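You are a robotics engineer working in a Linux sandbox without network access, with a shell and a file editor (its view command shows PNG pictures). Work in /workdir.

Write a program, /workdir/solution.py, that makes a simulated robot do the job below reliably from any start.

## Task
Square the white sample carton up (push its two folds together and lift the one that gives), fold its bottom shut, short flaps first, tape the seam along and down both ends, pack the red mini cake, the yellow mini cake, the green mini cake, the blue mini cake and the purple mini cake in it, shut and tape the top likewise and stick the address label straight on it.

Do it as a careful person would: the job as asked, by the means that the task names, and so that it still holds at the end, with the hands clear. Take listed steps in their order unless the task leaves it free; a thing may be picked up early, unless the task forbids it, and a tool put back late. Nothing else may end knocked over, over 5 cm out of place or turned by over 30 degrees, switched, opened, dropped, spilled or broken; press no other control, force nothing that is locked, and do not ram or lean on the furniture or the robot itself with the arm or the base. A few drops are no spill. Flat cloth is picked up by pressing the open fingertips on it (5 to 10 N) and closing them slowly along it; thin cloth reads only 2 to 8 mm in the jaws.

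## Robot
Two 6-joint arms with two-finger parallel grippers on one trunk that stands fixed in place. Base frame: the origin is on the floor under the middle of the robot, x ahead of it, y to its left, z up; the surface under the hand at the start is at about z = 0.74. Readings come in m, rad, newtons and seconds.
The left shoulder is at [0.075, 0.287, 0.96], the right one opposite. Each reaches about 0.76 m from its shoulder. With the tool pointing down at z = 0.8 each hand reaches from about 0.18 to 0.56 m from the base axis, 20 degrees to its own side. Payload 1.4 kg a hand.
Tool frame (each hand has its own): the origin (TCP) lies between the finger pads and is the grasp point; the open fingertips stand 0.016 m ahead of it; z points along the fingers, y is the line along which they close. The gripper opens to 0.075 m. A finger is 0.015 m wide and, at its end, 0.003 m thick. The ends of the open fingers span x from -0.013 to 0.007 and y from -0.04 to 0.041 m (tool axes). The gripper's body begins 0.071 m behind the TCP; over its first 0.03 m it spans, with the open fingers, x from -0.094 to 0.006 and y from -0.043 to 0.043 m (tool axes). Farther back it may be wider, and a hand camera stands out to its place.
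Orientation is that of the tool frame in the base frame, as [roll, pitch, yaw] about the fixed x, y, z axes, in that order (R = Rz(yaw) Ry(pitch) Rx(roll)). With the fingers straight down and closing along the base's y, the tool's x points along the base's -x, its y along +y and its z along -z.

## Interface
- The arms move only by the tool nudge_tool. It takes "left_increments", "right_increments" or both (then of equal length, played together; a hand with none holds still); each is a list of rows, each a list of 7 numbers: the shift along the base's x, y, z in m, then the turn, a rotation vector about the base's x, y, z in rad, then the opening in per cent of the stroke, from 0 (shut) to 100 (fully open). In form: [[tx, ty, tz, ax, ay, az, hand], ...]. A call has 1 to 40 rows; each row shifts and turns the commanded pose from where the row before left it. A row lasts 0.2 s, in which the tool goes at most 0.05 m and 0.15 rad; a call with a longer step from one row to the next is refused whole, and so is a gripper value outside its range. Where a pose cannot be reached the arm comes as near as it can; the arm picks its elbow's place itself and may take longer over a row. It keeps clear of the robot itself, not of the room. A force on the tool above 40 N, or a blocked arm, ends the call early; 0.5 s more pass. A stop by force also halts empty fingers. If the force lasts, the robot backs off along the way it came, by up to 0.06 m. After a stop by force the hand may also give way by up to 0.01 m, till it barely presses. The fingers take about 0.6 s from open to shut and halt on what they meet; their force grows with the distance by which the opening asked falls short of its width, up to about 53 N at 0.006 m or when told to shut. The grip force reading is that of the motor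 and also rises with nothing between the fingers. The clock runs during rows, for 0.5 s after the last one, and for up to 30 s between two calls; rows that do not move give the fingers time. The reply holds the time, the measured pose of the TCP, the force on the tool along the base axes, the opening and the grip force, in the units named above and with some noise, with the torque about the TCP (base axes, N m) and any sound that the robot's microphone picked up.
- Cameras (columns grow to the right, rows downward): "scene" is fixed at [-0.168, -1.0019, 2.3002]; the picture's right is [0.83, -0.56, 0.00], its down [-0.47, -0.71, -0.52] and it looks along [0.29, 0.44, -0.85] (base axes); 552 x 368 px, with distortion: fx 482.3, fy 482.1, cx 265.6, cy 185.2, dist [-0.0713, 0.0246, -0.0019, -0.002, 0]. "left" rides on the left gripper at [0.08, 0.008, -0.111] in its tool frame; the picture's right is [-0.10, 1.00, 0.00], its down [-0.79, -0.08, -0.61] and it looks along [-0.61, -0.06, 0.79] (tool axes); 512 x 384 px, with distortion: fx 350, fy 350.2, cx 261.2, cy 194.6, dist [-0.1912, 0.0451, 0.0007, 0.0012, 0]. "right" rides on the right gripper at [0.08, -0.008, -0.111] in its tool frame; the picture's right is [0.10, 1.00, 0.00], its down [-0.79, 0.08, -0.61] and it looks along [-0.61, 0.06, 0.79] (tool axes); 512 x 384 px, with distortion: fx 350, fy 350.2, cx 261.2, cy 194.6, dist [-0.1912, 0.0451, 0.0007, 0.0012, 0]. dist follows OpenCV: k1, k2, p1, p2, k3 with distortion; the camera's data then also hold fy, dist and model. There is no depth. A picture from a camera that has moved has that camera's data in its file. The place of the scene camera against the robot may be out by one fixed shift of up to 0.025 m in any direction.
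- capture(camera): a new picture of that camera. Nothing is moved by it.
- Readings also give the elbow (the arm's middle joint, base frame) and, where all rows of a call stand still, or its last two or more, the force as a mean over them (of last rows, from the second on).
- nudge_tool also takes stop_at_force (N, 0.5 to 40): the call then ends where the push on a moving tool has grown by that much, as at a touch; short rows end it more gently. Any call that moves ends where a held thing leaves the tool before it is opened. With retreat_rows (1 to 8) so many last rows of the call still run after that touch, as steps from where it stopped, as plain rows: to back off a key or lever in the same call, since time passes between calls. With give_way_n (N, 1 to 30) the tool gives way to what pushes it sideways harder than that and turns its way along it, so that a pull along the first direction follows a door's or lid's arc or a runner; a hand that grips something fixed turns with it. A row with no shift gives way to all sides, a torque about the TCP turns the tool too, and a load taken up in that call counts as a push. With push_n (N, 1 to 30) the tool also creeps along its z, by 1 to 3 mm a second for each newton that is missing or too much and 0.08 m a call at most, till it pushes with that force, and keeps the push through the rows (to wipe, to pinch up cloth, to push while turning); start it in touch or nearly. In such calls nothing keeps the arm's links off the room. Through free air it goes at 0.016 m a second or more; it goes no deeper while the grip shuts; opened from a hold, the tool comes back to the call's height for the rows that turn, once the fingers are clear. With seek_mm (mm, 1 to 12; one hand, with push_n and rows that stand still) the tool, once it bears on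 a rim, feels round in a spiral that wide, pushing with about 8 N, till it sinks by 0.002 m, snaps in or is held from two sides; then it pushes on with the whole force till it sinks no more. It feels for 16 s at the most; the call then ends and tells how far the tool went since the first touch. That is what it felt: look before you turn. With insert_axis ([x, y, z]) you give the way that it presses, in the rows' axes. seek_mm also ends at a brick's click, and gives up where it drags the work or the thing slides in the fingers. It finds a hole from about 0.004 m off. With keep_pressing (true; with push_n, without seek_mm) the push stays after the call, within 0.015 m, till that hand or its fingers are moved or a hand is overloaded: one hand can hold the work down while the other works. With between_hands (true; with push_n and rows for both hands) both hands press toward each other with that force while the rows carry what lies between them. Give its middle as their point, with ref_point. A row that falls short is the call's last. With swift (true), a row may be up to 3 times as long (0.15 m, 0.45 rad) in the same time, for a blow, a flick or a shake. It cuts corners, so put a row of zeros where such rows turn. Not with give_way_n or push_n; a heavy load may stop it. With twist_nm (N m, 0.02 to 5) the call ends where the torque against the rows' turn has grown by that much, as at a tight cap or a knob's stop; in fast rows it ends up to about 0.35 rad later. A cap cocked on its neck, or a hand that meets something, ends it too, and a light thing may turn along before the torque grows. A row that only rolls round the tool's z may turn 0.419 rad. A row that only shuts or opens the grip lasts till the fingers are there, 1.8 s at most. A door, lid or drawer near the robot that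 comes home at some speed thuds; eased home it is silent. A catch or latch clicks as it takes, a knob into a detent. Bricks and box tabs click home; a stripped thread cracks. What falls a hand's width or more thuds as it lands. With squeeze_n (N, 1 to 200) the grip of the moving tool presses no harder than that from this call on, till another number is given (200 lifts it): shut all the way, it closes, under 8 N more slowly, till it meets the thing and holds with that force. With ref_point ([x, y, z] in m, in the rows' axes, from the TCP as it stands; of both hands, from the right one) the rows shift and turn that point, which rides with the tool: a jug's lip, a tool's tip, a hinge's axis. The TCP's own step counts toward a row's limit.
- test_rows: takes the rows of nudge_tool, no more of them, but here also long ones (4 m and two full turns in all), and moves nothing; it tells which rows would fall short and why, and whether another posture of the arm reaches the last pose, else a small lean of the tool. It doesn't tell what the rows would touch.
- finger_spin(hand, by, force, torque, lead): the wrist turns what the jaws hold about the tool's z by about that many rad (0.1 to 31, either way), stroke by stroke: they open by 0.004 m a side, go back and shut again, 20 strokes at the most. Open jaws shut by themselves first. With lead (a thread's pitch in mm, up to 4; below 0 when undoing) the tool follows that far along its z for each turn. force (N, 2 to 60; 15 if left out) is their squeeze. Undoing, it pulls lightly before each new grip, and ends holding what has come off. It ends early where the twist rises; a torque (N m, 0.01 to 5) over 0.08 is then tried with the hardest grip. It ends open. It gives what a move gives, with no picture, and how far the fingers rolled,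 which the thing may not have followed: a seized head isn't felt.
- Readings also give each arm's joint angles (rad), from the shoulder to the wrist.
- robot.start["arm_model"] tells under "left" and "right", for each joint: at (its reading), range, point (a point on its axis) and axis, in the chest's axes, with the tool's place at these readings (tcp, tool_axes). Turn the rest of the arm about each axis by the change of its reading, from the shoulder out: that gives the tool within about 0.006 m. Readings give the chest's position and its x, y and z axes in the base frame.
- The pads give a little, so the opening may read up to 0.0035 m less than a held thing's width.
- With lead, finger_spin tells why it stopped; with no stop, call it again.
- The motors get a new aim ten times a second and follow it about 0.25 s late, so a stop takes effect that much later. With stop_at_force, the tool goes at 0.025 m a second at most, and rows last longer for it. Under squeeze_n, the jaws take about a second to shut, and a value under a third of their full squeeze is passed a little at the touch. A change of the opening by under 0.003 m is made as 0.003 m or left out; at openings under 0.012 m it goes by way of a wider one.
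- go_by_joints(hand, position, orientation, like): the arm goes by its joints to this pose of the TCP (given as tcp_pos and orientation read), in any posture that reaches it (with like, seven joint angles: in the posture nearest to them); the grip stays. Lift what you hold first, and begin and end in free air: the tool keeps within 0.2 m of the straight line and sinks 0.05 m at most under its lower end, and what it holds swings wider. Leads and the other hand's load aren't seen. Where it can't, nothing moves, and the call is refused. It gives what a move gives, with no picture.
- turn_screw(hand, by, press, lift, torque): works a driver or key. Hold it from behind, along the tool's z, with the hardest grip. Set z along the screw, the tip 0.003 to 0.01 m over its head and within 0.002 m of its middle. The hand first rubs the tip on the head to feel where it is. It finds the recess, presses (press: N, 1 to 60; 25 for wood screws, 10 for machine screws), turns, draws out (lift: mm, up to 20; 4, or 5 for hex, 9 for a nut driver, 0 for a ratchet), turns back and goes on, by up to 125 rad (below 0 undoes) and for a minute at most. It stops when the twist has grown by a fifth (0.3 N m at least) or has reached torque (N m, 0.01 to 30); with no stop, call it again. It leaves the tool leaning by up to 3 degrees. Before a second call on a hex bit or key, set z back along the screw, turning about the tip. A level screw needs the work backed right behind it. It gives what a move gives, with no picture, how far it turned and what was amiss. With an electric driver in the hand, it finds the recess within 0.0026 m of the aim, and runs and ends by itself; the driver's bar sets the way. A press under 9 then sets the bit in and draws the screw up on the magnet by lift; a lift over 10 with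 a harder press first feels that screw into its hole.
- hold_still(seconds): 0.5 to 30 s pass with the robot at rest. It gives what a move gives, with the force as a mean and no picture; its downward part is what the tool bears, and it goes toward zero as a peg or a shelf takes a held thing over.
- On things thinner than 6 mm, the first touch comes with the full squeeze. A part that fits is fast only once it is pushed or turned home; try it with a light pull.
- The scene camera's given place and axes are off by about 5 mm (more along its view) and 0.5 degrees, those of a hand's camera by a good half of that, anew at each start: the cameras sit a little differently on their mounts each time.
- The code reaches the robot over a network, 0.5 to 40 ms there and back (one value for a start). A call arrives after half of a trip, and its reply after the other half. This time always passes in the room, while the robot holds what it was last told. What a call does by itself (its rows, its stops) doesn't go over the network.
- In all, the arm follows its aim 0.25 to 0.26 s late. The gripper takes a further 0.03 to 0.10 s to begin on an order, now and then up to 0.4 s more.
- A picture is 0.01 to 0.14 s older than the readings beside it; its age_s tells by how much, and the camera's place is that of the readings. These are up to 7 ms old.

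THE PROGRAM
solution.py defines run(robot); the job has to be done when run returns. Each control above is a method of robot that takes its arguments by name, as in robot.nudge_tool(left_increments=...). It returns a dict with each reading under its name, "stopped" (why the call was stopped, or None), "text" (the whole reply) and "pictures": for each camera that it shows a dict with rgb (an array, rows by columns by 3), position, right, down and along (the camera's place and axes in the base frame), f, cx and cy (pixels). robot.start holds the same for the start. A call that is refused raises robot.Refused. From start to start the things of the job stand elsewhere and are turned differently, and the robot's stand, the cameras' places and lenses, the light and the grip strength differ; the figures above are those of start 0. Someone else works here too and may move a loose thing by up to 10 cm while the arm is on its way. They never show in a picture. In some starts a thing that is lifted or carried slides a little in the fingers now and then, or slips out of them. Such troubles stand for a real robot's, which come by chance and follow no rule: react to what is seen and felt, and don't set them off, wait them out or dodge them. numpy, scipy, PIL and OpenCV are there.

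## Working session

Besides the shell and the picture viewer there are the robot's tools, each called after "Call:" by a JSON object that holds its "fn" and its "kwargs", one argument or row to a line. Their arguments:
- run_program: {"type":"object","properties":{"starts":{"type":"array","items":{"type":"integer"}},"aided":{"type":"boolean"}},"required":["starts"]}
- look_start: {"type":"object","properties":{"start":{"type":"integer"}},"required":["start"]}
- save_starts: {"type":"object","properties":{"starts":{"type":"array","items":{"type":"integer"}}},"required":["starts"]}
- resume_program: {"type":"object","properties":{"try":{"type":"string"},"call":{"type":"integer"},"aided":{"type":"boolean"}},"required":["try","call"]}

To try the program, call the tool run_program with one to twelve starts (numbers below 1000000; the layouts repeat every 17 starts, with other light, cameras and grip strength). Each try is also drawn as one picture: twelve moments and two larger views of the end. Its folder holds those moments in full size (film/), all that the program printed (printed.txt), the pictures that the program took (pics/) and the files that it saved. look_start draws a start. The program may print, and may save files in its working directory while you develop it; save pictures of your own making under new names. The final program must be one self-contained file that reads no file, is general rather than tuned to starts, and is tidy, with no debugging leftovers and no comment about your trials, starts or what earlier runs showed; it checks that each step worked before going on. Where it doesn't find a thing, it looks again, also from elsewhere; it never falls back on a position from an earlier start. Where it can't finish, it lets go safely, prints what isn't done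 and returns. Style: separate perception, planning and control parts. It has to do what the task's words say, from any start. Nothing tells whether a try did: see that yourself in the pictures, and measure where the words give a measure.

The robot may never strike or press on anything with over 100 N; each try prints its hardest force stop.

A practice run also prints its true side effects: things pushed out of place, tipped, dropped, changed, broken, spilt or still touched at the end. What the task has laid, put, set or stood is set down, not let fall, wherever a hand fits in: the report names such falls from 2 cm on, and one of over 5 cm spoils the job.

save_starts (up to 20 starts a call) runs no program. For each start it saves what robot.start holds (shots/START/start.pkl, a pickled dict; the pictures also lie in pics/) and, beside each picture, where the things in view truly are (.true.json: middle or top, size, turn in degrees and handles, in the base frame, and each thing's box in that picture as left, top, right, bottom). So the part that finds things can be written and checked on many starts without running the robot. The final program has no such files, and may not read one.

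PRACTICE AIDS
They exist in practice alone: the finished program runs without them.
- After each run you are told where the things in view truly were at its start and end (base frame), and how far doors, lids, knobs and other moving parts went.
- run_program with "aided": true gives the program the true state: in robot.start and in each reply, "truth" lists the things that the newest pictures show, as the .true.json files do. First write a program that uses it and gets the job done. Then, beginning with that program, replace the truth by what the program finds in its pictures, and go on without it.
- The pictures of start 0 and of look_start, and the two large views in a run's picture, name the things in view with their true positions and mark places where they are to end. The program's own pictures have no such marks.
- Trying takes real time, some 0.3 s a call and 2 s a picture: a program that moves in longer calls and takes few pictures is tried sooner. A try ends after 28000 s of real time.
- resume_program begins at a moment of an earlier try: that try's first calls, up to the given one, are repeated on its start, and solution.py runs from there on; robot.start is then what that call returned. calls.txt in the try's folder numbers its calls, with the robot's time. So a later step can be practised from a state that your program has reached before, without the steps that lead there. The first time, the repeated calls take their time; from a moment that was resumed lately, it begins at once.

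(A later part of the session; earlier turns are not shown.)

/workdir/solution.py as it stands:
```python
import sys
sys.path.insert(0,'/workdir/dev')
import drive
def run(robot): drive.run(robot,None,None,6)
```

```bash
cd /workdir/dev
./py build.py /workdir/solution.py; grep -n "^# [A-Z]" /workdir/solution.py; sed -n 1,420p /workdir/solution.py
```

```text
unused: []
twice: set() lines 2954 longest 161
19:# Geometry and arm kinematics
250:# Perception: pictures and self-calibration
454:# Control: moving the arms
675:# Planning: clearances and paths
891:# The things of the job
1127:# Perception: finding the things
1686:# Planning: the motions of each step
2167:# Control: looking at the things and handling the loose ones
2452:# Control: the steps of the job
"""Square a flat carton up, tape its bottom, pack five mini cakes in it, tape its top and stick the address label on it.

The hands' cameras first look over the table. These views calibrate the arms and show where the things lie. From then on every
step is planned for the state that was last seen, carried out, and checked by a new look; after a trouble it is taken up again.
"""
import contextlib
import copy
import functools
import itertools
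import re

import cv2
import numpy as np
from scipy.sparse import coo_matrix
from scipy.sparse.csgraph import connected_components
from scipy.spatial.transform import Rotation

# =====================================================================================
# Geometry and arm kinematics
# =====================================================================================
PI = np.pi
DEG = PI / 180
EX, EY, EZ = np.eye(3)
TABLE_Z = 0.74
SIDE = {"left": 1, "right": -1}
OTHER = {"left": "right", "right": "left"}


class Failure(Exception):
    """A step did not work."""


class Cramped(Failure):
    """No plan for a step leaves the arms their margins."""


def vec(*values):
    return np.array(values, float)


def norm(v):
    return float(np.linalg.norm(v))


def unit(v):
    return np.asarray(v, float) / norm(v)


def wrap(angle, period=2 * PI):
    return (angle + period / 2) % period - period / 2


def heading(angle):
    return vec(np.cos(angle), np.sin(angle), 0)


def azimuth(v):
    return float(np.arctan2(v[1], v[0]))


def rx(a):
    c, s = np.cos(a), np.sin(a)
    return np.array([[1, 0, 0], [0, c, -s], [0, s, c]])


def ry(a):
    c, s = np.cos(a), np.sin(a)
    return np.array([[c, 0, s], [0, 1, 0], [-s, 0, c]])


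def rz(a):
    c, s = np.cos(a), np.sin(a)
    return np.array([[c, -s, 0], [s, c, 0], [0, 0, 1]])


def expm(v):
    return cv2.Rodrigues(np.asarray(v, float))[0]


def logm(R):
    return Rotation.from_matrix(R).as_rotvec()


def cross(a, b):
    return vec(a[1] * b[2] - a[2] * b[1], a[2] * b[0] - a[0] * b[2], a[0] * b[1] - a[1] * b[0])


def pose(p=(0, 0, 0), R=None):
    T = np.eye(4)
    T[:3, 3] = p
    if R is not None:
        T[:3, :3] = R
    return T


def inv(T):
    return pose(-T[:3, :3].T @ T[:3, 3], T[:3, :3].T)


def tf(T, points):
    return np.asarray(points, float) @ T[:3, :3].T + T[:3, 3]


def shifted(T, shift):
    return pose(T[:3, 3] + shift, T[:3, :3])


def raised(T, height):
    return shifted(T, height * EZ)


def drawn_back(T, distance):
    """A tool pose moved back along its fingers."""
    return T @ pose((0, 0, -distance))


def turned(T, R, about):
    """T turned by R about a fixed point."""
    return pose(about, R) @ pose(-np.asarray(about, float)) @ T


def frame(z, x=None, y=None):
    """Axes with the given z, and with x or y as near as can be to the one given."""
    z = unit(z)
    if x is None:
        x = cross(y, z)
    x = unit(np.asarray(x, float) - z * np.dot(x, z))
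    return np.column_stack([x, cross(z, x), z])


def placed(R, point, at):
    """The pose with axes R that brings its own `point` to `at`."""
    return pose(np.asarray(at, float) - R @ np.asarray(point, float), R)


def difference(A, B):
    """Shift and rotation vector that lead from pose A to pose B."""
    return np.r_[B[:3, 3] - A[:3, 3], logm(B[:3, :3] @ A[:3, :3].T)]


def moved(T, d):
    return pose(T[:3, 3] + d[:3], expm(d[3:]) @ T[:3, :3])


JOINT_LOW = vec(-2.583, -1.535, 0.035, -1.535, 0.035, -2.059)
JOINT_HIGH = vec(3.019, 2.059, 3.054, 1.535, 3.106, 2.059)
ELBOW_STRAIGHT = np.arctan2(0.06, 0.245)
TOOL_AXES = np.array([[0, 0, 1.0], [0, 1, 0], [-1, 0, 0]])
WRIST_TO_TCP = vec(0.044, 0, 0.1663)
FINGERS_DOWN = np.diag([-1.0, 1, -1])


def arm_base(hand):
    return vec(0.06, 0.3 * SIDE[hand], 0.96)


def chain(hand, q):
    """Tool pose, joint places and joint axes of the nominal arm."""
    s = -SIDE[hand]
    R = rz(s * q[0])
    base = arm_base(hand)
    shoulder, pitch_axis = base + R[:, 0] * 0.02, R[:, 1]
    R = R @ ry(q[1])
    elbow = shoulder + R[:, 2] * 0.264
    R = R @ ry(q[2] - PI / 2)
    knuckle = elbow + R @ vec(0.245, 0, 0.06)
    R = R @ ry(q[3])
    wrist, yaw_axis = knuckle + R[:, 0] * 0.074, -s * R[:, 2]
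    R = R @ rz(-s * (q[4] - PI / 2)) @ rx(s * q[5]) @ TOOL_AXES
    return (pose(wrist + R @ WRIST_TO_TCP, R), np.array([base, shoulder, elbow, knuckle, wrist, wrist]),
            np.array([s * EZ, pitch_axis, pitch_axis, pitch_axis, yaw_axis, s * R[:, 2]]))


def forward(hand, q):
    return chain(hand, q)[0]


def inverse(hand, T):
    """Joint angles (elbow up) for one tool pose or an array of them; beyond reach the elbow's angle turns negative."""
    s, R = -SIDE[hand], T[..., :3, :3]
    w = T[..., :3, 3] - R @ WRIST_TO_TCP - arm_base(hand)
    swing = np.arctan2(w[..., 1], w[..., 0])
    c, n = np.cos(swing)[..., None], np.sin(swing)[..., None]
    ahead, across, up = c * R[..., 0, :] + n * R[..., 1, :], c * R[..., 1, :] - n * R[..., 0, :], R[..., 2, :]
    yaw = np.arcsin(np.clip(across[..., 2], -1, 1))
    pitch = wrap(np.arctan2(-up[..., 2], ahead[..., 2]) - PI / 2) + PI / 2
    roll = np.arctan2(across[..., 0], across[..., 1])
    r, h = np.hypot(w[..., 0], w[..., 1]) - 0.02 - 0.074 * np.cos(pitch), w[..., 2] + 0.074 * np.sin(pitch)
    upper, fore = 0.264, np.hypot(0.245, 0.06)
    cosine = (r * r + h * h - upper ** 2 - fore ** 2) / (2 * upper * fore)
    bend = np.arccos(np.clip(cosine, -1, 1))
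    shoulder = np.arctan2(r, h) - np.arctan2(fore * np.sin(bend), upper + fore * np.cos(bend))
    elbow = bend + ELBOW_STRAIGHT
    return np.stack([s * swing, shoulder, np.where(cosine > 1, 0.9 - cosine, elbow), pitch - shoulder - elbow + PI / 2,
                     PI / 2 - s * yaw, s * roll], -1)


def joint_margin(q):
    """How far (rad) postures are from the joints' ends and from the stretched elbow."""
    return np.minimum(np.minimum(q - JOINT_LOW, JOINT_HIGH - q).min(-1), 0.6 * (q[..., 2] - ELBOW_STRAIGHT - 0.2))


def wrist_reach(postures):
    """How far the wrist lies ahead of the arm's upright axis."""
    upper, fore, hand = np.cumsum(np.atleast_2d(postures)[:, 1:4], 1).T
    return 0.02 + 0.264 * np.sin(upper) + 0.245 * np.sin(fore) - 0.06 * np.cos(fore) + 0.074 * np.sin(hand)


class ArmModel:
    """How the true arm differs from its readings: joint zeros, base, camera mount and sag."""
    SPREAD = np.r_[vec(0.4, 0.7, 0.7, 2.5, 2, 2) * DEG, [0.012] * 3, vec(1, 1.5, 0.7) * DEG, [0.003] * 3, [0.3 * DEG] * 3]
    FLEX = vec(0, 0.05, 0.02, 0.5, 0.8, 0.5) * DEG
    PLAY = vec(0, 0, 0, 0.13, 0.07, 0) * DEG

    def __init__(self, hand, errors=None):
        self.hand = hand
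        self.errors = np.zeros(18) if errors is None else errors
        self.zeros = self.errors[:6]
        self.base = shifted(turned(np.eye(4), expm(self.errors[9:12]), arm_base(hand)), self.errors[6:9])
        self.mount = pose(self.errors[12:15], expm(self.errors[15:]))
        self.load = (0.0, vec(0, 0, 0))

    def sag(self, q):
        T, places, axes = chain(self.hand, q)
        centres = np.array([(places[1] + places[2]) / 2, (places[2] + places[3]) / 2, (places[3] + places[4]) / 2,
                            tf(T, (-0.044, 0, -0.17)), tf(T, (-0.035, 0, -0.11)), tf(T, self.load[1])])
        weights = 9.81 * vec(1.3, 0.9, 0.4, 0.35, 0.65, self.load[0])
        torque = np.zeros(6)
        for j in range(1, 6):
            lever = weights[j - 1:] @ (centres[j - 1:] - places[j])
            torque[j] = lever[0] * axes[j, 1] - lever[1] * axes[j, 0]
        return self.FLEX * torque + self.PLAY * np.tanh(torque / 0.03)

    def true_pose(self, q, sag=None):
        return self.base @ forward(self.hand, q + self.zeros + (self.sag(q) if sag is None else sag))

    def joints_for(self, T):
        """The joint readings at which the tool truly is at T."""
        q = self.rough_joints(T)
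        return q - self.sag(q)

    def rough_joints(self, poses):
        return inverse(self.hand, inv(self.base) @ poses) - self.zeros

    def margin(self, poses):
        return joint_margin(self.rough_joints(poses))


# =====================================================================================
# Perception: pictures and self-calibration
# =====================================================================================
class View:
    """A picture together with the place of its camera."""

    def __init__(self, picture, hand, joints, model):
        self.rgb = picture["rgb"]
        self.K = np.array([[picture["f"], 0, picture["cx"]], [0, picture.get("fy", picture["f"]), picture["cy"]], [0, 0, 1]])
        self.dist = np.array(picture.get("dist", np.zeros(5)), float)
        self.hand, self.joints, self.sag = hand, joints, model.sag(joints)
        self.in_tool = inv(forward(hand, joints)) @ pose(picture["position"], frame(picture["along"], x=picture["right"]))
        self.T = self.pose_under(model)

    def pose_under(self, model):
        return model.true_pose(self.joints, self.sag) @ self.in_tool @ model.mount

    @property
    def eye(self):
        return self.T[:3, 3]

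    def project(self, points):
        """Pixels of points; those behind or far beside the camera land outside the picture."""
        c = tf(inv(self.T), points)
        depth = np.maximum(c[..., 2], 1e-6)
        x, y = c[..., 0] / depth, c[..., 1] / depth
        r2 = x * x + y * y
        k1, k2, p1, p2, _ = self.dist
        k = 1 + k1 * r2 + k2 * r2 * r2
        uv = np.stack([self.K[0, 0] * (x * k + 2 * p1 * x * y + p2 * (r2 + 2 * x * x)) + self.K[0, 2],
                       self.K[1, 1] * (y * k + p1 * (r2 + 2 * y * y) + 2 * p2 * x * y) + self.K[1, 2]], -1)
        return np.where((r2 > 2)[..., None], -1000.0, uv)

    def shows(self, uv, border=3):
        height, width = self.rgb.shape[:2]
        return (uv[..., 0] > border) & (uv[..., 0] < width - 1 - border) & (uv[..., 1] > border) & (uv[..., 1] < height - 1 - border)

    def directions(self, uv):
        """Undistorted image-plane coordinates of pixels."""
        return cv2.undistortPointsIter(np.asarray(uv, float).reshape(-1, 1, 2), self.K, self.dist, None, None,
                                       (3, 20, 1e-6)).reshape(-1, 2)

    def rays(self, uv):
        xy = self.directions(uv)
        return np.c_[xy, np.ones(len(xy))] @ self.T[:3, :3].T

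    def sample(self, image, uv):
        """Image values at pixels given as an array of shape (rows, columns, 2)."""
        uv = uv.astype(np.float32)
        return cv2.remap(image, uv[..., 0], uv[..., 1], cv2.INTER_LINEAR)

    def not_dark(self):
        """Pixels well clear of the black gripper and of the picture's border."""
        value = cv2.blur(self.rgb.max(2), (3, 3))
        mask = np.pad((value > 0.45 * np.percentile(value, 80))[1:-1, 1:-1], 1)
        return cv2.erode(mask.astype(np.uint8), np.ones((9, 9), np.uint8))


def plane_grid(T, x_range, y_range, step):
    """Points of a rectangle in the xy plane of pose T; rows run along x, columns along y."""
    X, Y = np.meshgrid(np.arange(*x_range, step), np.arange(*y_range, step), indexing="ij")
    return tf(T, np.stack([X, Y, 0 * X], -1))


def table_features(view):
    """Specks and grain of the table top, found in the picture as it would look from straight above."""
    grid = plane_grid(pose((0, 0, TABLE_Z + 0.005)), (0.15, 0.9), (-0.85, 0.45), 0.001)
    uv = view.project(grid)
    near = np.linalg.norm(grid - view.eye, axis=-1) < min(0.68, 2.1 * (view.eye[2] - TABLE_Z))
    weight = ((view.sample(view.not_dark().astype(np.float32), uv) > 0.99) & near).astype(np.float32)
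    grey = view.sample(np.log(cv2.cvtColor(view.rgb, cv2.COLOR_RGB2GRAY).astype(np.float32) + 10), uv)

    def smooth(sigma):
        return cv2.GaussianBlur(grey * weight, (0, 0), sigma) / (cv2.GaussianBlur(weight, (0, 0), sigma) + 1e-6)

    texture = (128 + 110 * np.tanh((smooth(1) - smooth(8)) * weight / 0.08)).astype(np.uint8)
    sift = cv2.SIFT_create(contrastThreshold=0.02, edgeThreshold=8)
    found = sift.detect(texture, cv2.erode(weight.astype(np.uint8), np.ones((9, 9), np.uint8)))
    spots = sorted({(round(k.pt[0], 2), round(k.pt[1], 2)) for k in found if k.size < 12})
    if len(spots) < 20:
        return None
    keys, descriptors = sift.compute(texture, [cv2.KeyPoint(x, y, 7, 0) for x, y in spots])
    points = grid[0, 0] + 0.001 * np.array([(k.pt[1], k.pt[0], 0) for k in keys])
    pixels = view.project(points)
    colour = view.sample(cv2.blur(view.rgb, (7, 7)).astype(np.float32), pixels[:, None])[:, 0] + 1
    return dict(points=points.astype(np.float32), xy=view.directions(pixels), descriptors=descriptors,
                warmth=np.log(colour[:, 0] / colour[:, 2]))


def match_features(a, b):
    """Index pairs of the features that two views share."""
    cost = (a["descriptors"] ** 2).sum(1)[:, None] + (b["descriptors"] ** 2).sum(1) - 2 * a["descriptors"] @ b["descriptors"].T
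    for k in (0, 1):
        cost[np.abs(a["points"][:, k, None] - b["points"][:, k]) > 0.08] = 1e9
    i, j = np.arange(len(cost)), cost.argmin(1)
    best, mutual = cost[i, j], cost.argmin(0)[j] == i
    cost[i, j] = 1e9
    keep = mutual & (best < 0.64 * cost.min(1)) & (best < 1e8)
    i, j = i[keep], j[keep]
    if len(i) >= 10:
        _, inliers = cv2.findHomography(a["points"][i, :2] * 1000, b["points"][j, :2] * 1000, cv2.RANSAC, 4.0)
        if inliers is not None and inliers.sum() >= 10:
            return i[inliers.ravel() > 0], j[inliers.ravel() > 0]
    return i[:0], j[:0]


def feature_tracks(views):
    """Observations (view, point, direction) of points seen more than once, their rough places, and which are wood."""
    features = {k: f for k, f in enumerate(map(table_features, views)) if f}
    offsets = dict(zip(features, np.cumsum([0] + [len(f["xy"]) for f in features.values()])))
    links = [np.stack([offsets[a] + i, offsets[b] + j]) for a in features for b in features if a < b
             for i, j in [match_features(features[a], features[b])]]
    links = np.concatenate(links, 1)
    seen_in = np.concatenate([np.full(len(f["xy"]), k) for k, f in features.items()])
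    xy, places, warmth = (np.concatenate([f[name] for f in features.values()]) for name in ("xy", "points", "warmth"))
    _, label = connected_components(coo_matrix((np.ones(links.shape[1]), links), shape=(len(xy),) * 2), directed=False)
    count, view_count = np.bincount(label), np.bincount(np.unique(label * 100 + seen_in) // 100)
    keep = (count[label] >= 2) & (view_count[label] == count[label])
    seen_in, xy, places, warmth = seen_in[keep], xy[keep], places[keep], warmth[keep]
    point = np.unique(label[keep], return_inverse=True)[1]
    wood = np.zeros(len(point))
    for hand in SIDE:
        own = np.array([v.hand == hand for v in views])[seen_in]
        if own.sum() < 200:
            raise Failure("the %s camera shows too little of the table" % hand)
        low, high = np.percentile(warmth[own], (3, 90))
        wood[own] = np.abs(warmth[own] - np.median(warmth[own & (warmth > (low + high) / 2)])) < 0.12
    count = np.bincount(point)
    places = np.stack([np.bincount(point, places[:, k]) / count for k in range(3)], 1)
    return seen_in, point, xy, places, np.bincount(point, wood) / count > 0.7


def skew(v):
    zero = 0 * v[:, 0]
    return np.array([[zero, -v[:, 2], v[:, 1]], [v[:, 2], zero, -v[:, 0]], [-v[:, 1], v[:, 0], zero]]).transpose(2, 0, 1)


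def summed(index, values, size):
    total = np.zeros(size + values.shape[1:])
    np.add.at(total, index, values)
    return total


def calibrate(views):
    """Bundle adjustment of both arms' errors from views of the table. Returns the models and the misfit (px)."""
    seen_in, point, xy, places, wood = feature_tracks(views)
    n, m = len(views), len(places)
    spread = np.tile(ArmModel.SPREAD, 2)
    slack = np.tile(np.r_[[0.0003] * 3, [0.0012] * 3], n)

    def models_of(errors):
        return {hand: ArmModel(hand, errors[18 * k:18 * k + 18]) for k, hand in enumerate(SIDE)}

    def cameras(errors):
        models = models_of(errors)
        return [v.pose_under(models[v.hand]) for v in views]

    def tool_offsets(errors):
        models = models_of(errors)
        return np.concatenate([models[v.hand].true_pose(v.joints, v.sag)[:3, 3] - forward(v.hand, v.joints)[:3, 3]
                               for v in views]) / 0.012

    errors, play = np.zeros(36), np.zeros(6 * n)
    for step in range(18):
        ideal, offsets = cameras(errors), tool_offsets(errors)
        if step % 6 == 0:
            nearby = [errors + e for e in np.eye(36) * 1e-5]
            by_error = np.array([np.concatenate([difference(A, B) for A, B in zip(ideal, cameras(e))]) for e in nearby]).T / 1e-5
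            by_all = np.c_[by_error, np.eye(6 * n)]
            by_offset = np.c_[np.array([tool_offsets(e) - offsets for e in nearby]).T / 1e-5, np.zeros((3 * n, 6 * n))]
        T = np.array([moved(A, d) for A, d in zip(ideal, play.reshape(n, 6))])[seen_in]
        ray = places[point] - T[:, :3, 3]
```

```bash
cd /workdir/dev; cat build.py; sed -n 420,1126p /workdir/solution.py
```

```text
"""python build.py [out]: join the parts into one file and list unused names"""
import re, sys, ast
PARTS='geometry views control planning things finders search mover plans worker job'.split()
head=open('/workdir/dev/head.txt').read()
texts=[re.sub(r'\Afrom \w+ import \*\n+','',open('/workdir/dev/%s.py'%p).read()).strip('\n') for p in PARTS]
s=head+'\n\n\n'.join(texts)+'\n'
open(sys.argv[1] if sys.argv[1:] else '/workdir/tmp/final.py','w').write(s)
tree=ast.parse(s); names=set()
for n in ast.walk(tree):
    if isinstance(n,(ast.FunctionDef,ast.ClassDef)): names.add(n.name)
    elif isinstance(n,ast.Name) and isinstance(n.ctx,ast.Store): names.add(n.id)
    elif isinstance(n,ast.Attribute) and isinstance(n.ctx,ast.Store): names.add(n.attr)
    elif isinstance(n,ast.alias): names.add(n.asname or n.name)
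print('unused:',[n for n in sorted(names) if len(re.findall(r'\b%s\b'%n,s))<2])
for f in ast.walk(tree):
    if isinstance(f,ast.FunctionDef):
        loads={n.id for n in ast.walk(f) if isinstance(n,ast.Name) and isinstance(n.ctx,ast.Load)}
        idle=({n.id for n in ast.walk(f) if isinstance(n,ast.Name) and isinstance(n.ctx,ast.Store)}|{a.arg for a in f.args.args})-loads-{'_','self','cls'}
        if idle: print('idle in',f.name,idle)
top=[n.name for n in tree.body if isinstance(n,(ast.FunctionDef,ast.ClassDef))]
print('twice:',{n for n in top if top.count(n)>1},'lines',s.count('\n'),'longest',max(map(len,s.split('\n'))))
        ray = places[point] - T[:, :3, 3]
        local = np.einsum("nji,nj->ni", T[:, :3, :3], ray)
        residual = (local[:, :2] / local[:, 2:] - xy) * 350
        by_point = np.zeros((len(ray), 2, 3))
        by_point[:, 0, 0] = by_point[:, 1, 1] = 350 / local[:, 2]
        by_point[:, :, 2] = -350 * local[:, :2] / local[:, 2:] ** 2
        by_point = by_point @ T[:, :3, :3].transpose(0, 2, 1)
        J = np.concatenate([-by_point, by_point @ skew(ray), by_point, residual[:, :, None]], 2)
        misfit = np.linalg.norm(residual, axis=1)
        N = J.transpose(0, 2, 1) @ J / (0.8 ** 2 * (1 + (misfit / max(0.6, 20 * 0.6 ** step)) ** 2))[:, None, None]
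        per_view, per_point = summed(seen_in, N[:, :6], (n,)), summed(point, N[:, 6:9], (m,))
        height = places[:, 2] - TABLE_Z
        flatness = np.where(wood, 1 / (0.001 ** 2 * (1 + (height / max(0.0015, 0.03 * 0.65 ** step)) ** 2)), 1 / 0.03 ** 2)
        per_point[:, 2, 8] += flatness
        per_point[:, 2, 9] += flatness * height
        V = np.linalg.inv(per_point[:, :, 6:9] + 100 * np.eye(3))
        W = summed((seen_in, point), N[:, :6, 6:9], (n, m)).transpose(0, 2, 1, 3).reshape(6 * n, m, 3)
        Y = np.einsum("anj,njk->ank", W, V).reshape(6 * n, -1)
        A = -Y @ W.reshape(6 * n, -1).T
        for k in range(n):
            A[6 * k:6 * k + 6, 6 * k:6 * k + 6] += per_view[k, :, :6]
        gradient = per_view[:, :, 9].ravel() - Y @ per_point[:, :, 9].ravel()
        prior = 1 / np.r_[spread, slack] ** 2
        change = -np.linalg.solve(by_all.T @ A @ by_all + by_offset.T @ by_offset + np.diag(prior),
                                  by_all.T @ gradient + by_offset.T @ offsets + prior * np.r_[errors, play])
        errors, play = errors + change[:36], play + change[36:]
        places = places - np.einsum("njk,nk->nj", V, per_point[:, :, 9] + np.einsum("anj,a->nj", W, by_all @ change))
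    models = models_of(errors)
    for view, d in zip(views, play.reshape(n, 6)):
        view.T = moved(view.pose_under(models[view.hand]), d)
    return models, float(np.median(misfit))


# =====================================================================================
# Control: moving the arms
# =====================================================================================
STROKE = 0.075
TIP = vec(0, 0, 0.016)
STIFFNESS = vec(80, 80, 80, 10, 10, 10)
LEANS = np.array([expm(unit(axis) * angle * DEG) for angle in (3, 6, 10, 15, 22) for axis in itertools.product((0, -1, 1), repeat=3) if any(axis)])


class Step:
    """A true pose of the tool, the force that it is to exert there at one of its points, and its opening."""

    def __init__(self, T, force=(0, 0, 0), at=TIP, opening=None, torque=(0, 0, 0)):
        self.T, self.at, self.opening = T, at, opening
        self.wrench = np.r_[force, cross(T[:3, :3] @ at, force) + torque]

    def shifted(self, shift):
        step = Step(shifted(self.T, shift), at=self.at, opening=self.opening)
        step.wrench = self.wrench
        return step

    def toward(self, other, part):
        step = Step(moved(self.T, difference(self.T, other.T) * part), opening=self.opening + (other.opening - self.opening) * part)
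        step.wrench = self.wrench + (other.wrench - self.wrench) * part
        return step


def poses_at(points, attitudes, held=TIP):
    """Poses by (point, attitude) that bring a point of the tool to each of the points."""
    T = np.tile(np.eye(4), (len(points), len(attitudes), 1, 1))
    T[..., :3, :3], T[..., :3, 3] = attitudes, np.asarray(points)[:, None] - attitudes @ held
    return T


def jacobian(hand, q):
    T, places, axes = chain(hand, q)
    return np.c_[np.cross(axes, T[:3, 3] - places), axes].T


class Arms:
    """Both arms, moved in true coordinates through their calibrated models."""

    def __init__(self, robot):
        self.robot = robot
        self.reading = robot.start
        self.model = {hand: ArmModel(hand) for hand in SIDE}
        self.aim, self.goal, self.bias = {}, {}, {hand: np.zeros(3) for hand in SIDE}
        self.adrift = set()
        self.barred = {hand: [] for hand in SIDE}  # postures at which the robot has guarded its body
        for hand in SIDE:
            self.stay(hand, STROKE)

    def stay(self, hand, opening=None):
        """Take the place where the hand has got to as its aim."""
        self.aim[hand] = self.read_pose(hand)
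        self.goal[hand] = Step(self.where(hand), opening=self.goal[hand].opening if opening is None else opening)

    def adopt(self, models):
        self.model = models
        for hand in SIDE:
            self.goal[hand].T = models[hand].true_pose(inverse(hand, self.aim[hand]))

    def joints(self, hand):
        return np.delete(np.array(self.reading[hand + "_joint angles"], float), 2)

    def read_pose(self, hand):
        return pose(self.reading[hand + "_tcp_pos"], Rotation.from_euler("xyz", self.reading[hand + "_orientation"]).as_matrix())

    def where(self, hand):
        """The true pose of the tool."""
        return self.model[hand].true_pose(self.joints(hand))

    def aimed(self, hand):
        return self.goal[hand].T

    def width(self, hand):
        return self.reading[hand + "_grip_width"]

    def look(self, hand):
        return View(self.robot.capture(camera=hand)["pictures"][hand], hand, self.joints(hand), self.model[hand])

    def within_reach(self, hand, T, at=TIP):
        """The pose, or if that is beyond reach, the one least turned about a point of the tool that is not."""
        if self.model[hand].margin(T) > -0.01:
            return T
        poses = poses_at([tf(T, at)], LEANS @ T[:3, :3], at)[0]
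        return poses[np.argmax(np.minimum(self.model[hand].margin(poses), 0))]

    def command_joints(self, hand, step):
        q = self.model[hand].joints_for(step.T)
        if min((q - JOINT_LOW).min(), (JOINT_HIGH - q).min()) < -0.12:
            raise Failure("a pose is beyond the reach of the %s arm" % hand)
        mass, centre = self.model[hand].load
        q = q + jacobian(hand, q).T @ (step.wrench + Step(step.T, 9.81 * mass * EZ, centre).wrench) / STIFFNESS
        return np.clip(q, JOINT_LOW + 0.002, JOINT_HIGH - 0.002)

    def command_for(self, hand, step):
        return forward(hand, self.command_joints(hand, step))

    def commands_for(self, steps):
        """Pairs (commanded pose, step) for each hand, with more of them where a row would be too long."""
        commands = {hand: [(self.aim[hand], None)] for hand in steps}
        for row in zip(*steps.values()):
            changes = [difference(commands[hand][-1][0], self.command_for(hand, step)) for hand, step in zip(steps, row)]
            parts = 1 + int(max(max(norm(d[:3]) / 0.049, norm(d[3:]) / 0.148) for d in changes))
            for hand, step, d in zip(steps, row, changes):
                commands[hand] += [(moved(commands[hand][-1][0], d * (k + 1) / parts), step) for k in range(parts)]
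        return {hand: pairs[1:] for hand, pairs in commands.items()}

    def was_stopped(self, reply):
        """Take in the reply to a move. A stop makes both hands stay where they are."""
        self.reading = reply
        for hand in SIDE if reply["stopped"] else ():
            self.stay(hand)
            self.adrift.add(hand)
        return reply["stopped"]

    def play(self, steps, **options):
        """Send equally long lists of steps, one per hand. Returns why the motion was cut short, or None."""
        commands = self.commands_for(steps)
        for first in range(0, max(map(len, commands.values())), 40):
            arguments = dict(options)
            for hand in steps:
                rows = arguments[hand + "_increments"] = []
                for T, step in commands[hand][first:first + 40]:
                    rows.append(difference(self.aim[hand], T).tolist() + [100 * min(1, max(0, step.opening / STROKE))])
                    self.aim[hand], self.goal[hand] = T, step
            if self.was_stopped(self.robot.nudge_tool(**arguments)):
                return self.reading["stopped"]
            short = re.search(r"out of reach[^\n]*?row (\d+)[^\n]*", self.reading["text"])
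            if short:
                self.adrift.update(steps)
                for hand in steps:
                    self.aim[hand], self.goal[hand] = commands[hand][first + int(short[1]) - 1]
                    if re.search(hand + " hand out of reach[^\n]*body", self.reading["text"]):
                        self.barred[hand].append(inverse(hand, self.aim[hand]))
                return short[0]
        return None

    def follow(self, paths, speed=0.12, turn=0.5, rest=0, **options):
        """Lead each hand through its poses or steps, all hands in step, at up to speed (m/s) and turn (rad/s)."""
        count = max(map(len, paths.values()))
        paths = {hand: [self.goal[hand]] + [s if isinstance(s, Step) else Step(s) for s in list(path) + [path[-1]] * (count - len(path))]
                 for hand, path in paths.items()}
        seconds = np.full(count, 1e-6)
        for hand, path in paths.items():
            for k, (a, b) in enumerate(zip(path, path[1:])):
                b.T, b.opening = self.within_reach(hand, b.T, b.at), a.opening if b.opening is None else b.opening
                d, sent = difference(a.T, b.T), difference(self.command_for(hand, a), self.command_for(hand, b))
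                seconds[k] = max(seconds[k], norm(d[:3]) / speed, norm(d[3:]) / turn, norm(sent[:3]) / 0.21, norm(sent[3:]) / 0.64,
                                 norm(b.wrench[:3] - a.wrench[:3]) / 15, abs(b.opening - a.opening) / 0.125)
        clock = np.r_[0, np.cumsum(seconds)]
        rows = int(np.ceil(clock[-1] / 0.2))
        places = np.interp(np.r_[np.arange(1, rows + 1) / rows, [1] * rest] * clock[-1], clock, np.arange(count + 1))
        return self.play({hand: [path[k].toward(path[k + 1], place - k) for place in places for k in [min(int(place), count - 1)]]
                          for hand, path in paths.items()}, **options)

    def go(self, hand, *path, **options):
        return self.follow({hand: path}, **options)

    def postures_along(self, hand, postures, count=40):
        """Evenly spaced postures from the present one through the given ones."""
        postures = [self.model[hand].joints_for(self.aimed(hand))] + list(postures)
        knots = np.r_[0, np.cumsum([np.abs(b - a).max() + 1e-9 for a, b in zip(postures, postures[1:])])]
        return np.array([np.interp(np.linspace(0, knots[-1], count + 1)[1:], knots, joint) for joint in np.transpose(postures)]).T

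    def swing(self, routes, opening=None, speed=0.21, turn=0.64):
        """Move by the joints through lists of postures, both hands at once."""
        paths = {}
        for hand, postures in routes.items():
            along, self.bias[hand] = self.postures_along(hand, postures), np.zeros(3)
            start, end = self.goal[hand].opening, (opening or {}).get(hand, self.goal[hand].opening)
            paths[hand] = [Step(self.model[hand].true_pose(q), opening=width) for q, width in zip(along, np.linspace(start, end, len(along)))]
        return self.follow(paths, speed, turn)

    def jump(self, hand, q, goal=None):
        """A quick move through free air to joint readings. After it the commanded pose is known for sure."""
        T = forward(hand, q)
        reply = self.robot.go_by_joints(hand=hand, position=T[:3, 3].tolist(), like=np.insert(q, 2, 0).tolist(),
                                        orientation=Rotation.from_matrix(T[:3, :3]).as_euler("xyz").tolist())
        self.aim[hand], self.goal[hand] = T, goal or Step(self.model[hand].true_pose(q), opening=self.goal[hand].opening)
        self.adrift.discard(hand)
        return self.was_stopped(reply)

    def heard(self, sound):
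        return sound in str(self.reading.get("heard"))

    def grip(self, hand, opening, rows=3, **options):
        step = self.goal[hand].toward(self.goal[hand], 0)
        step.opening = opening
        return self.play({hand: [step] * rows}, **options)

    def rest(self, seconds=0.5):
        self.reading = self.robot.hold_still(seconds=seconds)

    def settle(self, targets, tolerance=0.0015, tries=3):
        """Make up for the joints' friction till the tools truly stand at their targets."""
        for _ in range(tries):
            errors = {hand: difference(self.where(hand), T) for hand, T in targets.items()}
            off = {hand: d for hand, d in errors.items() if norm(d[:3]) > tolerance or norm(d[3:]) > 10 * tolerance}
            if not off:
                break
            self.follow({hand: [moved(self.aimed(hand), 0.8 * d)] for hand, d in off.items()})

    def track(self, legs, free=np.eye(3), gain=0.6, meanwhile=None, sliding=False, **options):
        """Follow legs of steps, one leg a call, and make up along the free directions for where the tools fall short.
        Another hand may take plain steps meanwhile. If sliding, what is between the fingers may leave them."""
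        for leg in legs:
            for hand in leg:
                self.bias[hand] = self.bias[hand] @ np.transpose(free) @ free
            paths = {**{hand: [step.shifted(self.bias[hand]) for step in steps] for hand, steps in leg.items()}, **(meanwhile or {})}
            stop = self.follow(paths, **options)
            if sliding and "left the tool" in str(stop):
                stop = self.follow(paths, **options)
            if stop:
                raise Failure("an arm was stopped: %s" % stop)
            for hand, steps in leg.items():
                short = tf(steps[-1].T, steps[-1].at) - tf(self.where(hand), steps[-1].at)
< truncated lines 273-390 >
... range(14)])
        return tf(self.T, np.concatenate([rim + EZ, rim - EZ]) * self.half)


class Solid(list):
    """Blocks that stand fixed."""

    def blocks(self):
        return self


TABLE = Solid([Block(np.eye(4), (-2, 2), (-2, 2), (0, TABLE_Z))])
TRUNK = Solid([Block(np.eye(4), (-0.3, 0.163), (-0.44, 0.44), (0.7, 0.863)), Block(np.eye(4), (-0.1, 0.04), (-0.055, 0.055), (0.8, 2))])


def gaps(centres, radii, blocks):
    """For each posture, the least distance between its spheres and the blocks."""
    return np.min([(block.distance(centres) - radii).min(-1) for block in blocks], 0)


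def gaps_between(a, b):
    """For each posture, the least distance between two sets of spheres."""
    (A, ra), (B, rb) = a, b
    square = (A ** 2).sum(-1)[:, :, None] + (B ** 2).sum(-1)[:, None] - 2 * A @ B.transpose(0, 2, 1)
    return (np.sqrt(np.maximum(square, 0)) - ra[:, None] - rb).min((1, 2))


class Room:
    """Judges the postures of one arm among the obstacles and beside the other arm."""

    def __init__(self, model, in_hand, blocks, other=None):
        self.model, self.in_hand, self.blocks, self.other = model, in_hand, blocks, other

    def clearance(self, postures):
        centres, radii = own = arm_balls(self.model, postures, self.in_hand)
        column = np.tile(arm_base(self.model.hand) - vec(0, 0.07)[:, None] * EZ, (len(centres), 1, 1))
        root = np.concatenate([centres[:, -3:], column], 1), vec(0.06, 0.06, 0.06, 0.074, 0.055)
        count = len(self.in_hand)
        gap = np.min([gaps(*own, self.blocks), gaps_between((centres[:, :count], radii[:count]), root), wrist_reach(postures) - 0.08], 0)
        near = gaps(*own, TRUNK) < 0.06
        if near.any():  # the robot guards its trunk by the arm as it reads it
            as_read = arm_balls(ArmModel(self.model.hand), np.atleast_2d(postures)[near], self.in_hand)
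            gap[near] = np.minimum(gap[near], gaps(*as_read, TRUNK) - 0.008)
        return gap if self.other is None else np.minimum(gap, gaps_between(own, self.other))

    def route(self, start, goal, shunned):
        """Postures that lead from start to goal, if possible well wide of the robot itself and of the shunned blocks; or None."""
        def own(postures):
            return arm_balls(self.model, postures, self.in_hand)

        def to_other(postures):
            return gaps_between(own(postures), self.other)

        if to_other(goal)[0] < -0.008:
            return None
        rules = [(self.clearance, 0.025, 0.04), (Room(self.model, self.in_hand, TRUNK).clearance, 0.045, 0.06), (to_other, 0.05, 0.08)]
        rules += [(lambda q: gaps(*own(q), shunned), 0.05, 0.1)] * bool(shunned)
        return find_route(start, goal, rules, 80) or find_route(start, goal, rules[:1], 600)


def find_route(start, goal, rules, tries):
    """Postures that lead from start to goal by straight joint moves, or None.
    Each rule has a measure of clearance, how much of it is wanted, and how fast (m/rad) it has to grow from the ends on."""
    ends = np.array([start, goal])
    spares = [measure(ends) - 0.003 for measure, _, _ in rules]

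    def free(a, b):
        q = np.linspace(a, b, int(np.abs(b - a).max() / 0.04) + 2)
        from_ends = np.abs(q[:, None] - ends).max(-1)
        return all((measure(q) >= np.minimum(wanted, (spare + growth * from_ends).min(1))).all()
                   for (measure, wanted, growth), spare in zip(rules, spares))

    if free(start, goal):
        return [goal]
    random = np.random.default_rng(0)
    trees = [[start]], [[goal]]
    for k in range(tries):
        centre = start + (goal - start) * random.random() + vec(0, -0.25, -0.1, 0, 0, 0)
        target = np.clip(centre + random.normal(0, min(0.8, 0.2 + k / 200), 6), JOINT_LOW + 0.08, JOINT_HIGH - 0.08)
        target[2] = max(target[2], 0.7)
        reached = []
        for tree in trees:
            path = min(tree, key=lambda path: norm(path[-1] - target))
            for part in (1, 0.4):
                q = path[-1] + (target - path[-1]) * part
                if free(path[-1], q):
                    tree.append(path + [q])
                    reached += [tree[-1]] * (part == 1)
                    break
        if len(reached) == 2:
            path = reached[0] + reached[1][-2::-1]
            for _ in range(3):
                path = [q for a, b in zip(path, path[1:]) for q in (a, (a + b) / 2)] + [goal]
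                short, k = [start], 0
                while k < len(path) - 1:
                    k = next(j for j in range(len(path) - 1, k, -1) if j == k + 1 or free(path[k], path[j]))
                    short.append(path[k])
                path = short
            return path[1:]
    return None


# =====================================================================================
# The things of the job
# =====================================================================================
LENGTH, WIDTH, HEIGHT, FLAP, CARD = 0.2435, 0.1735, 0.101, 0.086, 0.0035
SHORT_HEIGHT = HEIGHT - 2 * CARD
END, TOP, FLOOR = (LENGTH + CARD) / 2, (HEIGHT + CARD) / 2, (CARD - SHORT_HEIGHT) / 2
LEFT_FLAP, RIGHT_FLAP, NEAR_FLAP, FAR_FLAP = (1, 0, -1), (1, 0, 1), (1, 1, -1), (1, 1, 1)
LONG_FLAPS, SHORT_FLAPS = (NEAR_FLAP, FAR_FLAP), (LEFT_FLAP, RIGHT_FLAP)
FLAT = 88 * DEG


class Thing:
    """Something on the table. Its blocks keep the arms away; its solids say how it looks.
    SIZE is its extent about its MIDDLE, and TURN how far it has to be turned either way to look for it."""
    MIDDLE, SIZE, TURN = vec(0, 0, 0), 0.1, PI

    def __init__(self, T):
        self.T = T

    @property
    def middle(self):
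        return tf(self.T, self.MIDDLE)

    def at(self, x, y, z):
        return tf(self.T, (x, y, z))

    def moved_to(self, T):
        twin = copy.copy(self)
        twin.T = T
        return twin


class Carton(Thing):
    """The carton's frame lies in its middle, x along the seam and z through the end that is being worked on.
    Flaps are named (end, axis, side); their angles count inward from the wall. Shear is what it lacks of being square."""
    SIZE, TURN = 0.25, 80 * DEG

    def __init__(self, T, flaps=None, shear=0.0):
        super().__init__(T)
        self.shear = shear
        self.flaps = dict(flaps or {(end, axis, side): 0.0 for end in (1, -1) for axis in (0, 1) for side in (1, -1)})

    def folded(self, flaps):
        return Carton(self.T, {**self.flaps, **flaps}, self.shear)

    def closed(self, angle=PI / 2):
        """The carton with level short flaps and the long ones at the angle."""
        return self.folded({key: angle if key in LONG_FLAPS else PI / 2 for key in LONG_FLAPS + SHORT_FLAPS})

    def sheared(self, shear):
        """The carton with another shear; a lying one keeps the wall under it in place."""
        return lying_carton(*footing(self), shear, self.flaps) if self.lies else Carton(self.T, self.flaps, shear)

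    @property
    def lies(self):
        return abs(self.T[2, 2]) < 0.5

    @property
    def shut(self):
        return min(self.flaps[key] for key in LONG_FLAPS) > 75 * DEG

    @property
    def gapes(self):
        """Whether the opening is square and the long flaps lean well away from it."""
        return max(self.flaps[key] for key in LONG_FLAPS) < -12 * DEG and abs(self.shear) < 5 * DEG

    @property
    def gap(self):
        """Where the free edges of the long flaps stand, across the seam."""
        return [key[2] * (WIDTH / 2 - FLAP * np.sin(self.flaps[key])) for key in LONG_FLAPS]

    @property
    def traps_short_flaps(self):
        return min(self.flaps[key] for key in SHORT_FLAPS) > 68 * DEG and self.flaps[FAR_FLAP] > 28 * DEG

    def other_end(self):
        """The same carton with its frame turned to the other end."""
        flaps = {(-end, axis, -side if axis else side): angle for (end, axis, side), angle in self.flaps.items()}
        return Carton(self.T @ pose(R=rx(PI)), flaps, -self.shear)

    def hinge(self, end, axis, side):
        """Frame on a flap's crease: x outward, z along the wall toward the flap."""
        skew = rz(-self.shear)
        if axis:
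            middle, outward = skew[:, 1] * WIDTH / 2 * side + end * HEIGHT / 2 * EZ, side * EY
        else:
            middle, outward = EX * LENGTH / 2 * side + end * SHORT_HEIGHT / 2 * EZ, side * skew[:, 0]
        return self.T @ pose(middle, frame(end * EZ, x=outward))

    def flap(self, key, angle=None):
        """The crease's frame, turned inward with its flap."""
        return self.hinge(*key) @ pose(R=ry(-(self.flaps[key] if angle is None else angle)))

    def blocks(self, without=(), without_walls=(), trim=0.0):
        blocks = []
        for key in self.flaps:
            half, height = (WIDTH, LENGTH)[key[1]] / 2 - trim, (SHORT_HEIGHT, HEIGHT)[key[1]]
            if key[0] == 1 and key not in without_walls:
                blocks.append(Block(self.hinge(*key), (-CARD / 2, CARD / 2), (-half, half), (-height, 0), "white"))
            if key not in without:
                blocks.append(Block(self.flap(key), (-CARD / 2, CARD / 2), (2 * trim - half, half - 2 * trim), (trim, FLAP), "white"))
        return blocks

    def solids(self):
        tape = [Film(self.T, (-END, END), (-0.012, 0.012), (TOP, TOP + 0.002), "tape")] if self.shut else []
        return self.blocks(trim=0.002) + tape

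    def points(self, count=7):
        """Points on the outlines of the walls and flaps."""
        outline = np.array([(0, y, z) for y in np.linspace(-1, 1, count) for z in (-1, 0, 1)])
        return np.concatenate([tf(block.T, outline * block.half) for block in self.blocks()])


def on_table(place, yaw=0.0, height=0.0):
    return pose((place[0], place[1], TABLE_Z + height), rz(yaw))


def lying(yaw):
    """Axes of a carton that lies on a long wall with its working end toward the robot."""
    return rz(yaw) @ rx(PI / 2)


def lying_carton(place, yaw, shear, flaps=None):
    """A carton on its long wall, the middle of that wall at the place."""
    middle = vec(np.sin(shear) * WIDTH / 2, CARD / 2 + max(0.003, np.cos(shear) * WIDTH / 2), 0)
    return Carton(pose((place[0], place[1], TABLE_Z), lying(yaw)) @ pose(middle), flaps, shear)


def footing(carton):
    """Place and yaw of the wall on which a carton lies."""
    return carton.at(-np.sin(carton.shear) * WIDTH / 2, 0, 0)[:2], azimuth(carton.T[:3, 0])


def ready_to_pack(site):
    """A carton that stands on its shut bottom with its long flaps spread."""
    return Carton(site @ pose(TOP * EZ, rx(PI))).closed().other_end().folded({key: -25 * DEG for key in LONG_FLAPS})


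class Gun(Thing):
    """The tape gun's frame lies in its roller, x from the handle to the roller, y toward the roll and z along the roller."""
    MASS, CENTRE, MIDDLE = 0.42, vec(-0.125, 0.045, 0), vec(-0.1415, 0.0505, 0)
    AXLE, ROLLER, HALF_WIDTH, SIZE, THICKNESS = vec(-0.1045, 0.059, 0), 0.012, 0.029, 0.16, 0.012
    BALLS = np.vstack([balls((0, 0, -0.015), (0, 0, 0.015), 0.015, 2), balls((-0.03, 0.012, 0), (-0.055, 0.015, 0), 0.027, 2),
                       [np.r_[vec(-0.1045, 0.059, 0) + 0.031 * heading(a), 0.029] for a in np.arange(8) * PI / 4],
                       balls((-0.15, 0.005, -0.011), (-0.15, 0.09, -0.011), 0.018, 3), balls((-0.17, 0.032, 0), (-0.283, 0.032, 0), 0.017, 5)])

    @classmethod
    def lying_at(cls, place, yaw):
        return cls(on_table(place, yaw, cls.HALF_WIDTH) @ pose(-cls.MIDDLE))

    def points(self):
        return tf(self.T, [(x, y, z) for z in (-0.025, 0.025) for x, y in (
            (0.012, 0), (-0.02, 0.04), (-0.06, -0.005), (-0.06, 0.09), (-0.1045, 0.113), (-0.15, 0.095), (-0.15, 0), (-0.22, 0.032), (-0.295, 0.032))])

    def blocks(self):
        return [Block(self.T, (-0.158, -0.05), (0.0, 0.113), (-0.029, 0.029)), Block(self.T, (-0.06, 0.012), (-0.012, 0.04), (-0.029, 0.029)),
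                Block(self.T, (-0.295, -0.15), (0.021, 0.043), (-0.029, 0.017))]

    def solids(self):
        axle = self.T @ pose(self.AXLE)
        return [Block(self.T, (-0.293, -0.166), (0.023, 0.043), (-0.016, 0.016), "red"),
                Drum(axle, 0.036, (0.02, 0.0235), "red"), Drum(axle, 0.054, (-0.025, 0.023), "brown")]


class GunNose(Gun):
    """The front of the gun as it shows from below: the tape on its way from the roll to the roller."""
    MIDDLE, SIZE = vec(-0.04, 0.01, 0), 0.065

    def solids(self):
        tape = (-0.022, 0.026)
        return [Block(self.T, (-0.007, 0.013), (-0.015, 0.005), tape, "brown"), Drum(self.T @ pose(self.AXLE), 0.054, tape, "brown"),
                Block(self.T @ pose(R=rz(28 * DEG)), (-0.012, -0.011), (-0.006, 0.09), tape, "brown")]


class Cake(Thing):
    """A mini cake; its frame lies in the middle of its base."""
    RADIUS, HEIGHT, MIDDLE, SIZE, TURN = 0.0275, 0.04, vec(0, 0, 0.02), 0.06, 0
    MASS, CENTRE, THICKNESS = 0.015, MIDDLE, 0.03
    BALLS = np.array([np.r_[0.009 * heading(a)[:2], 0.02, 0.02] for a in np.arange(4) * PI / 2])

    def __init__(self, T, colour):
        super().__init__(T)
        self.colour = colour

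    def blocks(self):
        return [Drum(self.T, self.RADIUS, (0, self.HEIGHT))]

    def solids(self):
        return [Drum(self.T, 0.0255, (0.026, 0.037), self.colour), Drum(self.T, 0.008, (0.03, 0.0372), self.colour),
                Drum(self.T, 0.0272, (0.009, 0.027), "white")]


class Feeder(Thing):
    """The label feeder; its frame lies in the middle of the label, x from the free end inward."""
    LABEL, OVERHANG, HEIGHT, MIDDLE = vec(0.114, 0.076), 0.025, 0.075, vec(0.02, 0, -0.02)

    def blocks(self):
        return [Block(self.T, (-0.033, 0.087), (-0.06, 0.06), (-self.HEIGHT, 0)), self.solids()[1]]

    def solids(self):
        return [Block(self.T, (-0.026, 0.081), (-0.058, 0.058), (-self.HEIGHT, -0.001), "black"),
                Block(self.T, (-0.057, 0.057), (-0.038, 0.038), (-0.0005, 0), "white")]


class Bench(Thing):
    """The table top; its frame lies on the near edge, x inward."""

    def inside(self, points):
        """How far points lie behind the near edge."""
        return tf(inv(self.T), points)[..., 0]

    def blocks(self):
        return [Block(self.T, (0.68, 1), (-1, 1), (0, 0.2))]


class Board(Thing):
    """The board with the instructions; its frame lies in the middle of its foot, x away from the robot."""

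    def blocks(self):
        return [Block(self.T @ pose(R=ry(12 * DEG)), (0, 0.2), (-0.23, 0.23), (-0.1, 0.33))]


def carried(T, spheres):
    return np.c_[tf(T, spheres[:, :3]), spheres[:, 3]]


def separation(a, b):
    """How far apart two places of a thing are, with turns counted in."""
    return norm(a.middle - b.middle) + 0.1 * norm(difference(a.T, b.T)[3:])


def stands_at(thing, site, distance, angle):
    off = difference(thing.T, site)
    return norm(off[:2]) < distance and abs(off[5]) < angle


# =====================================================================================
```

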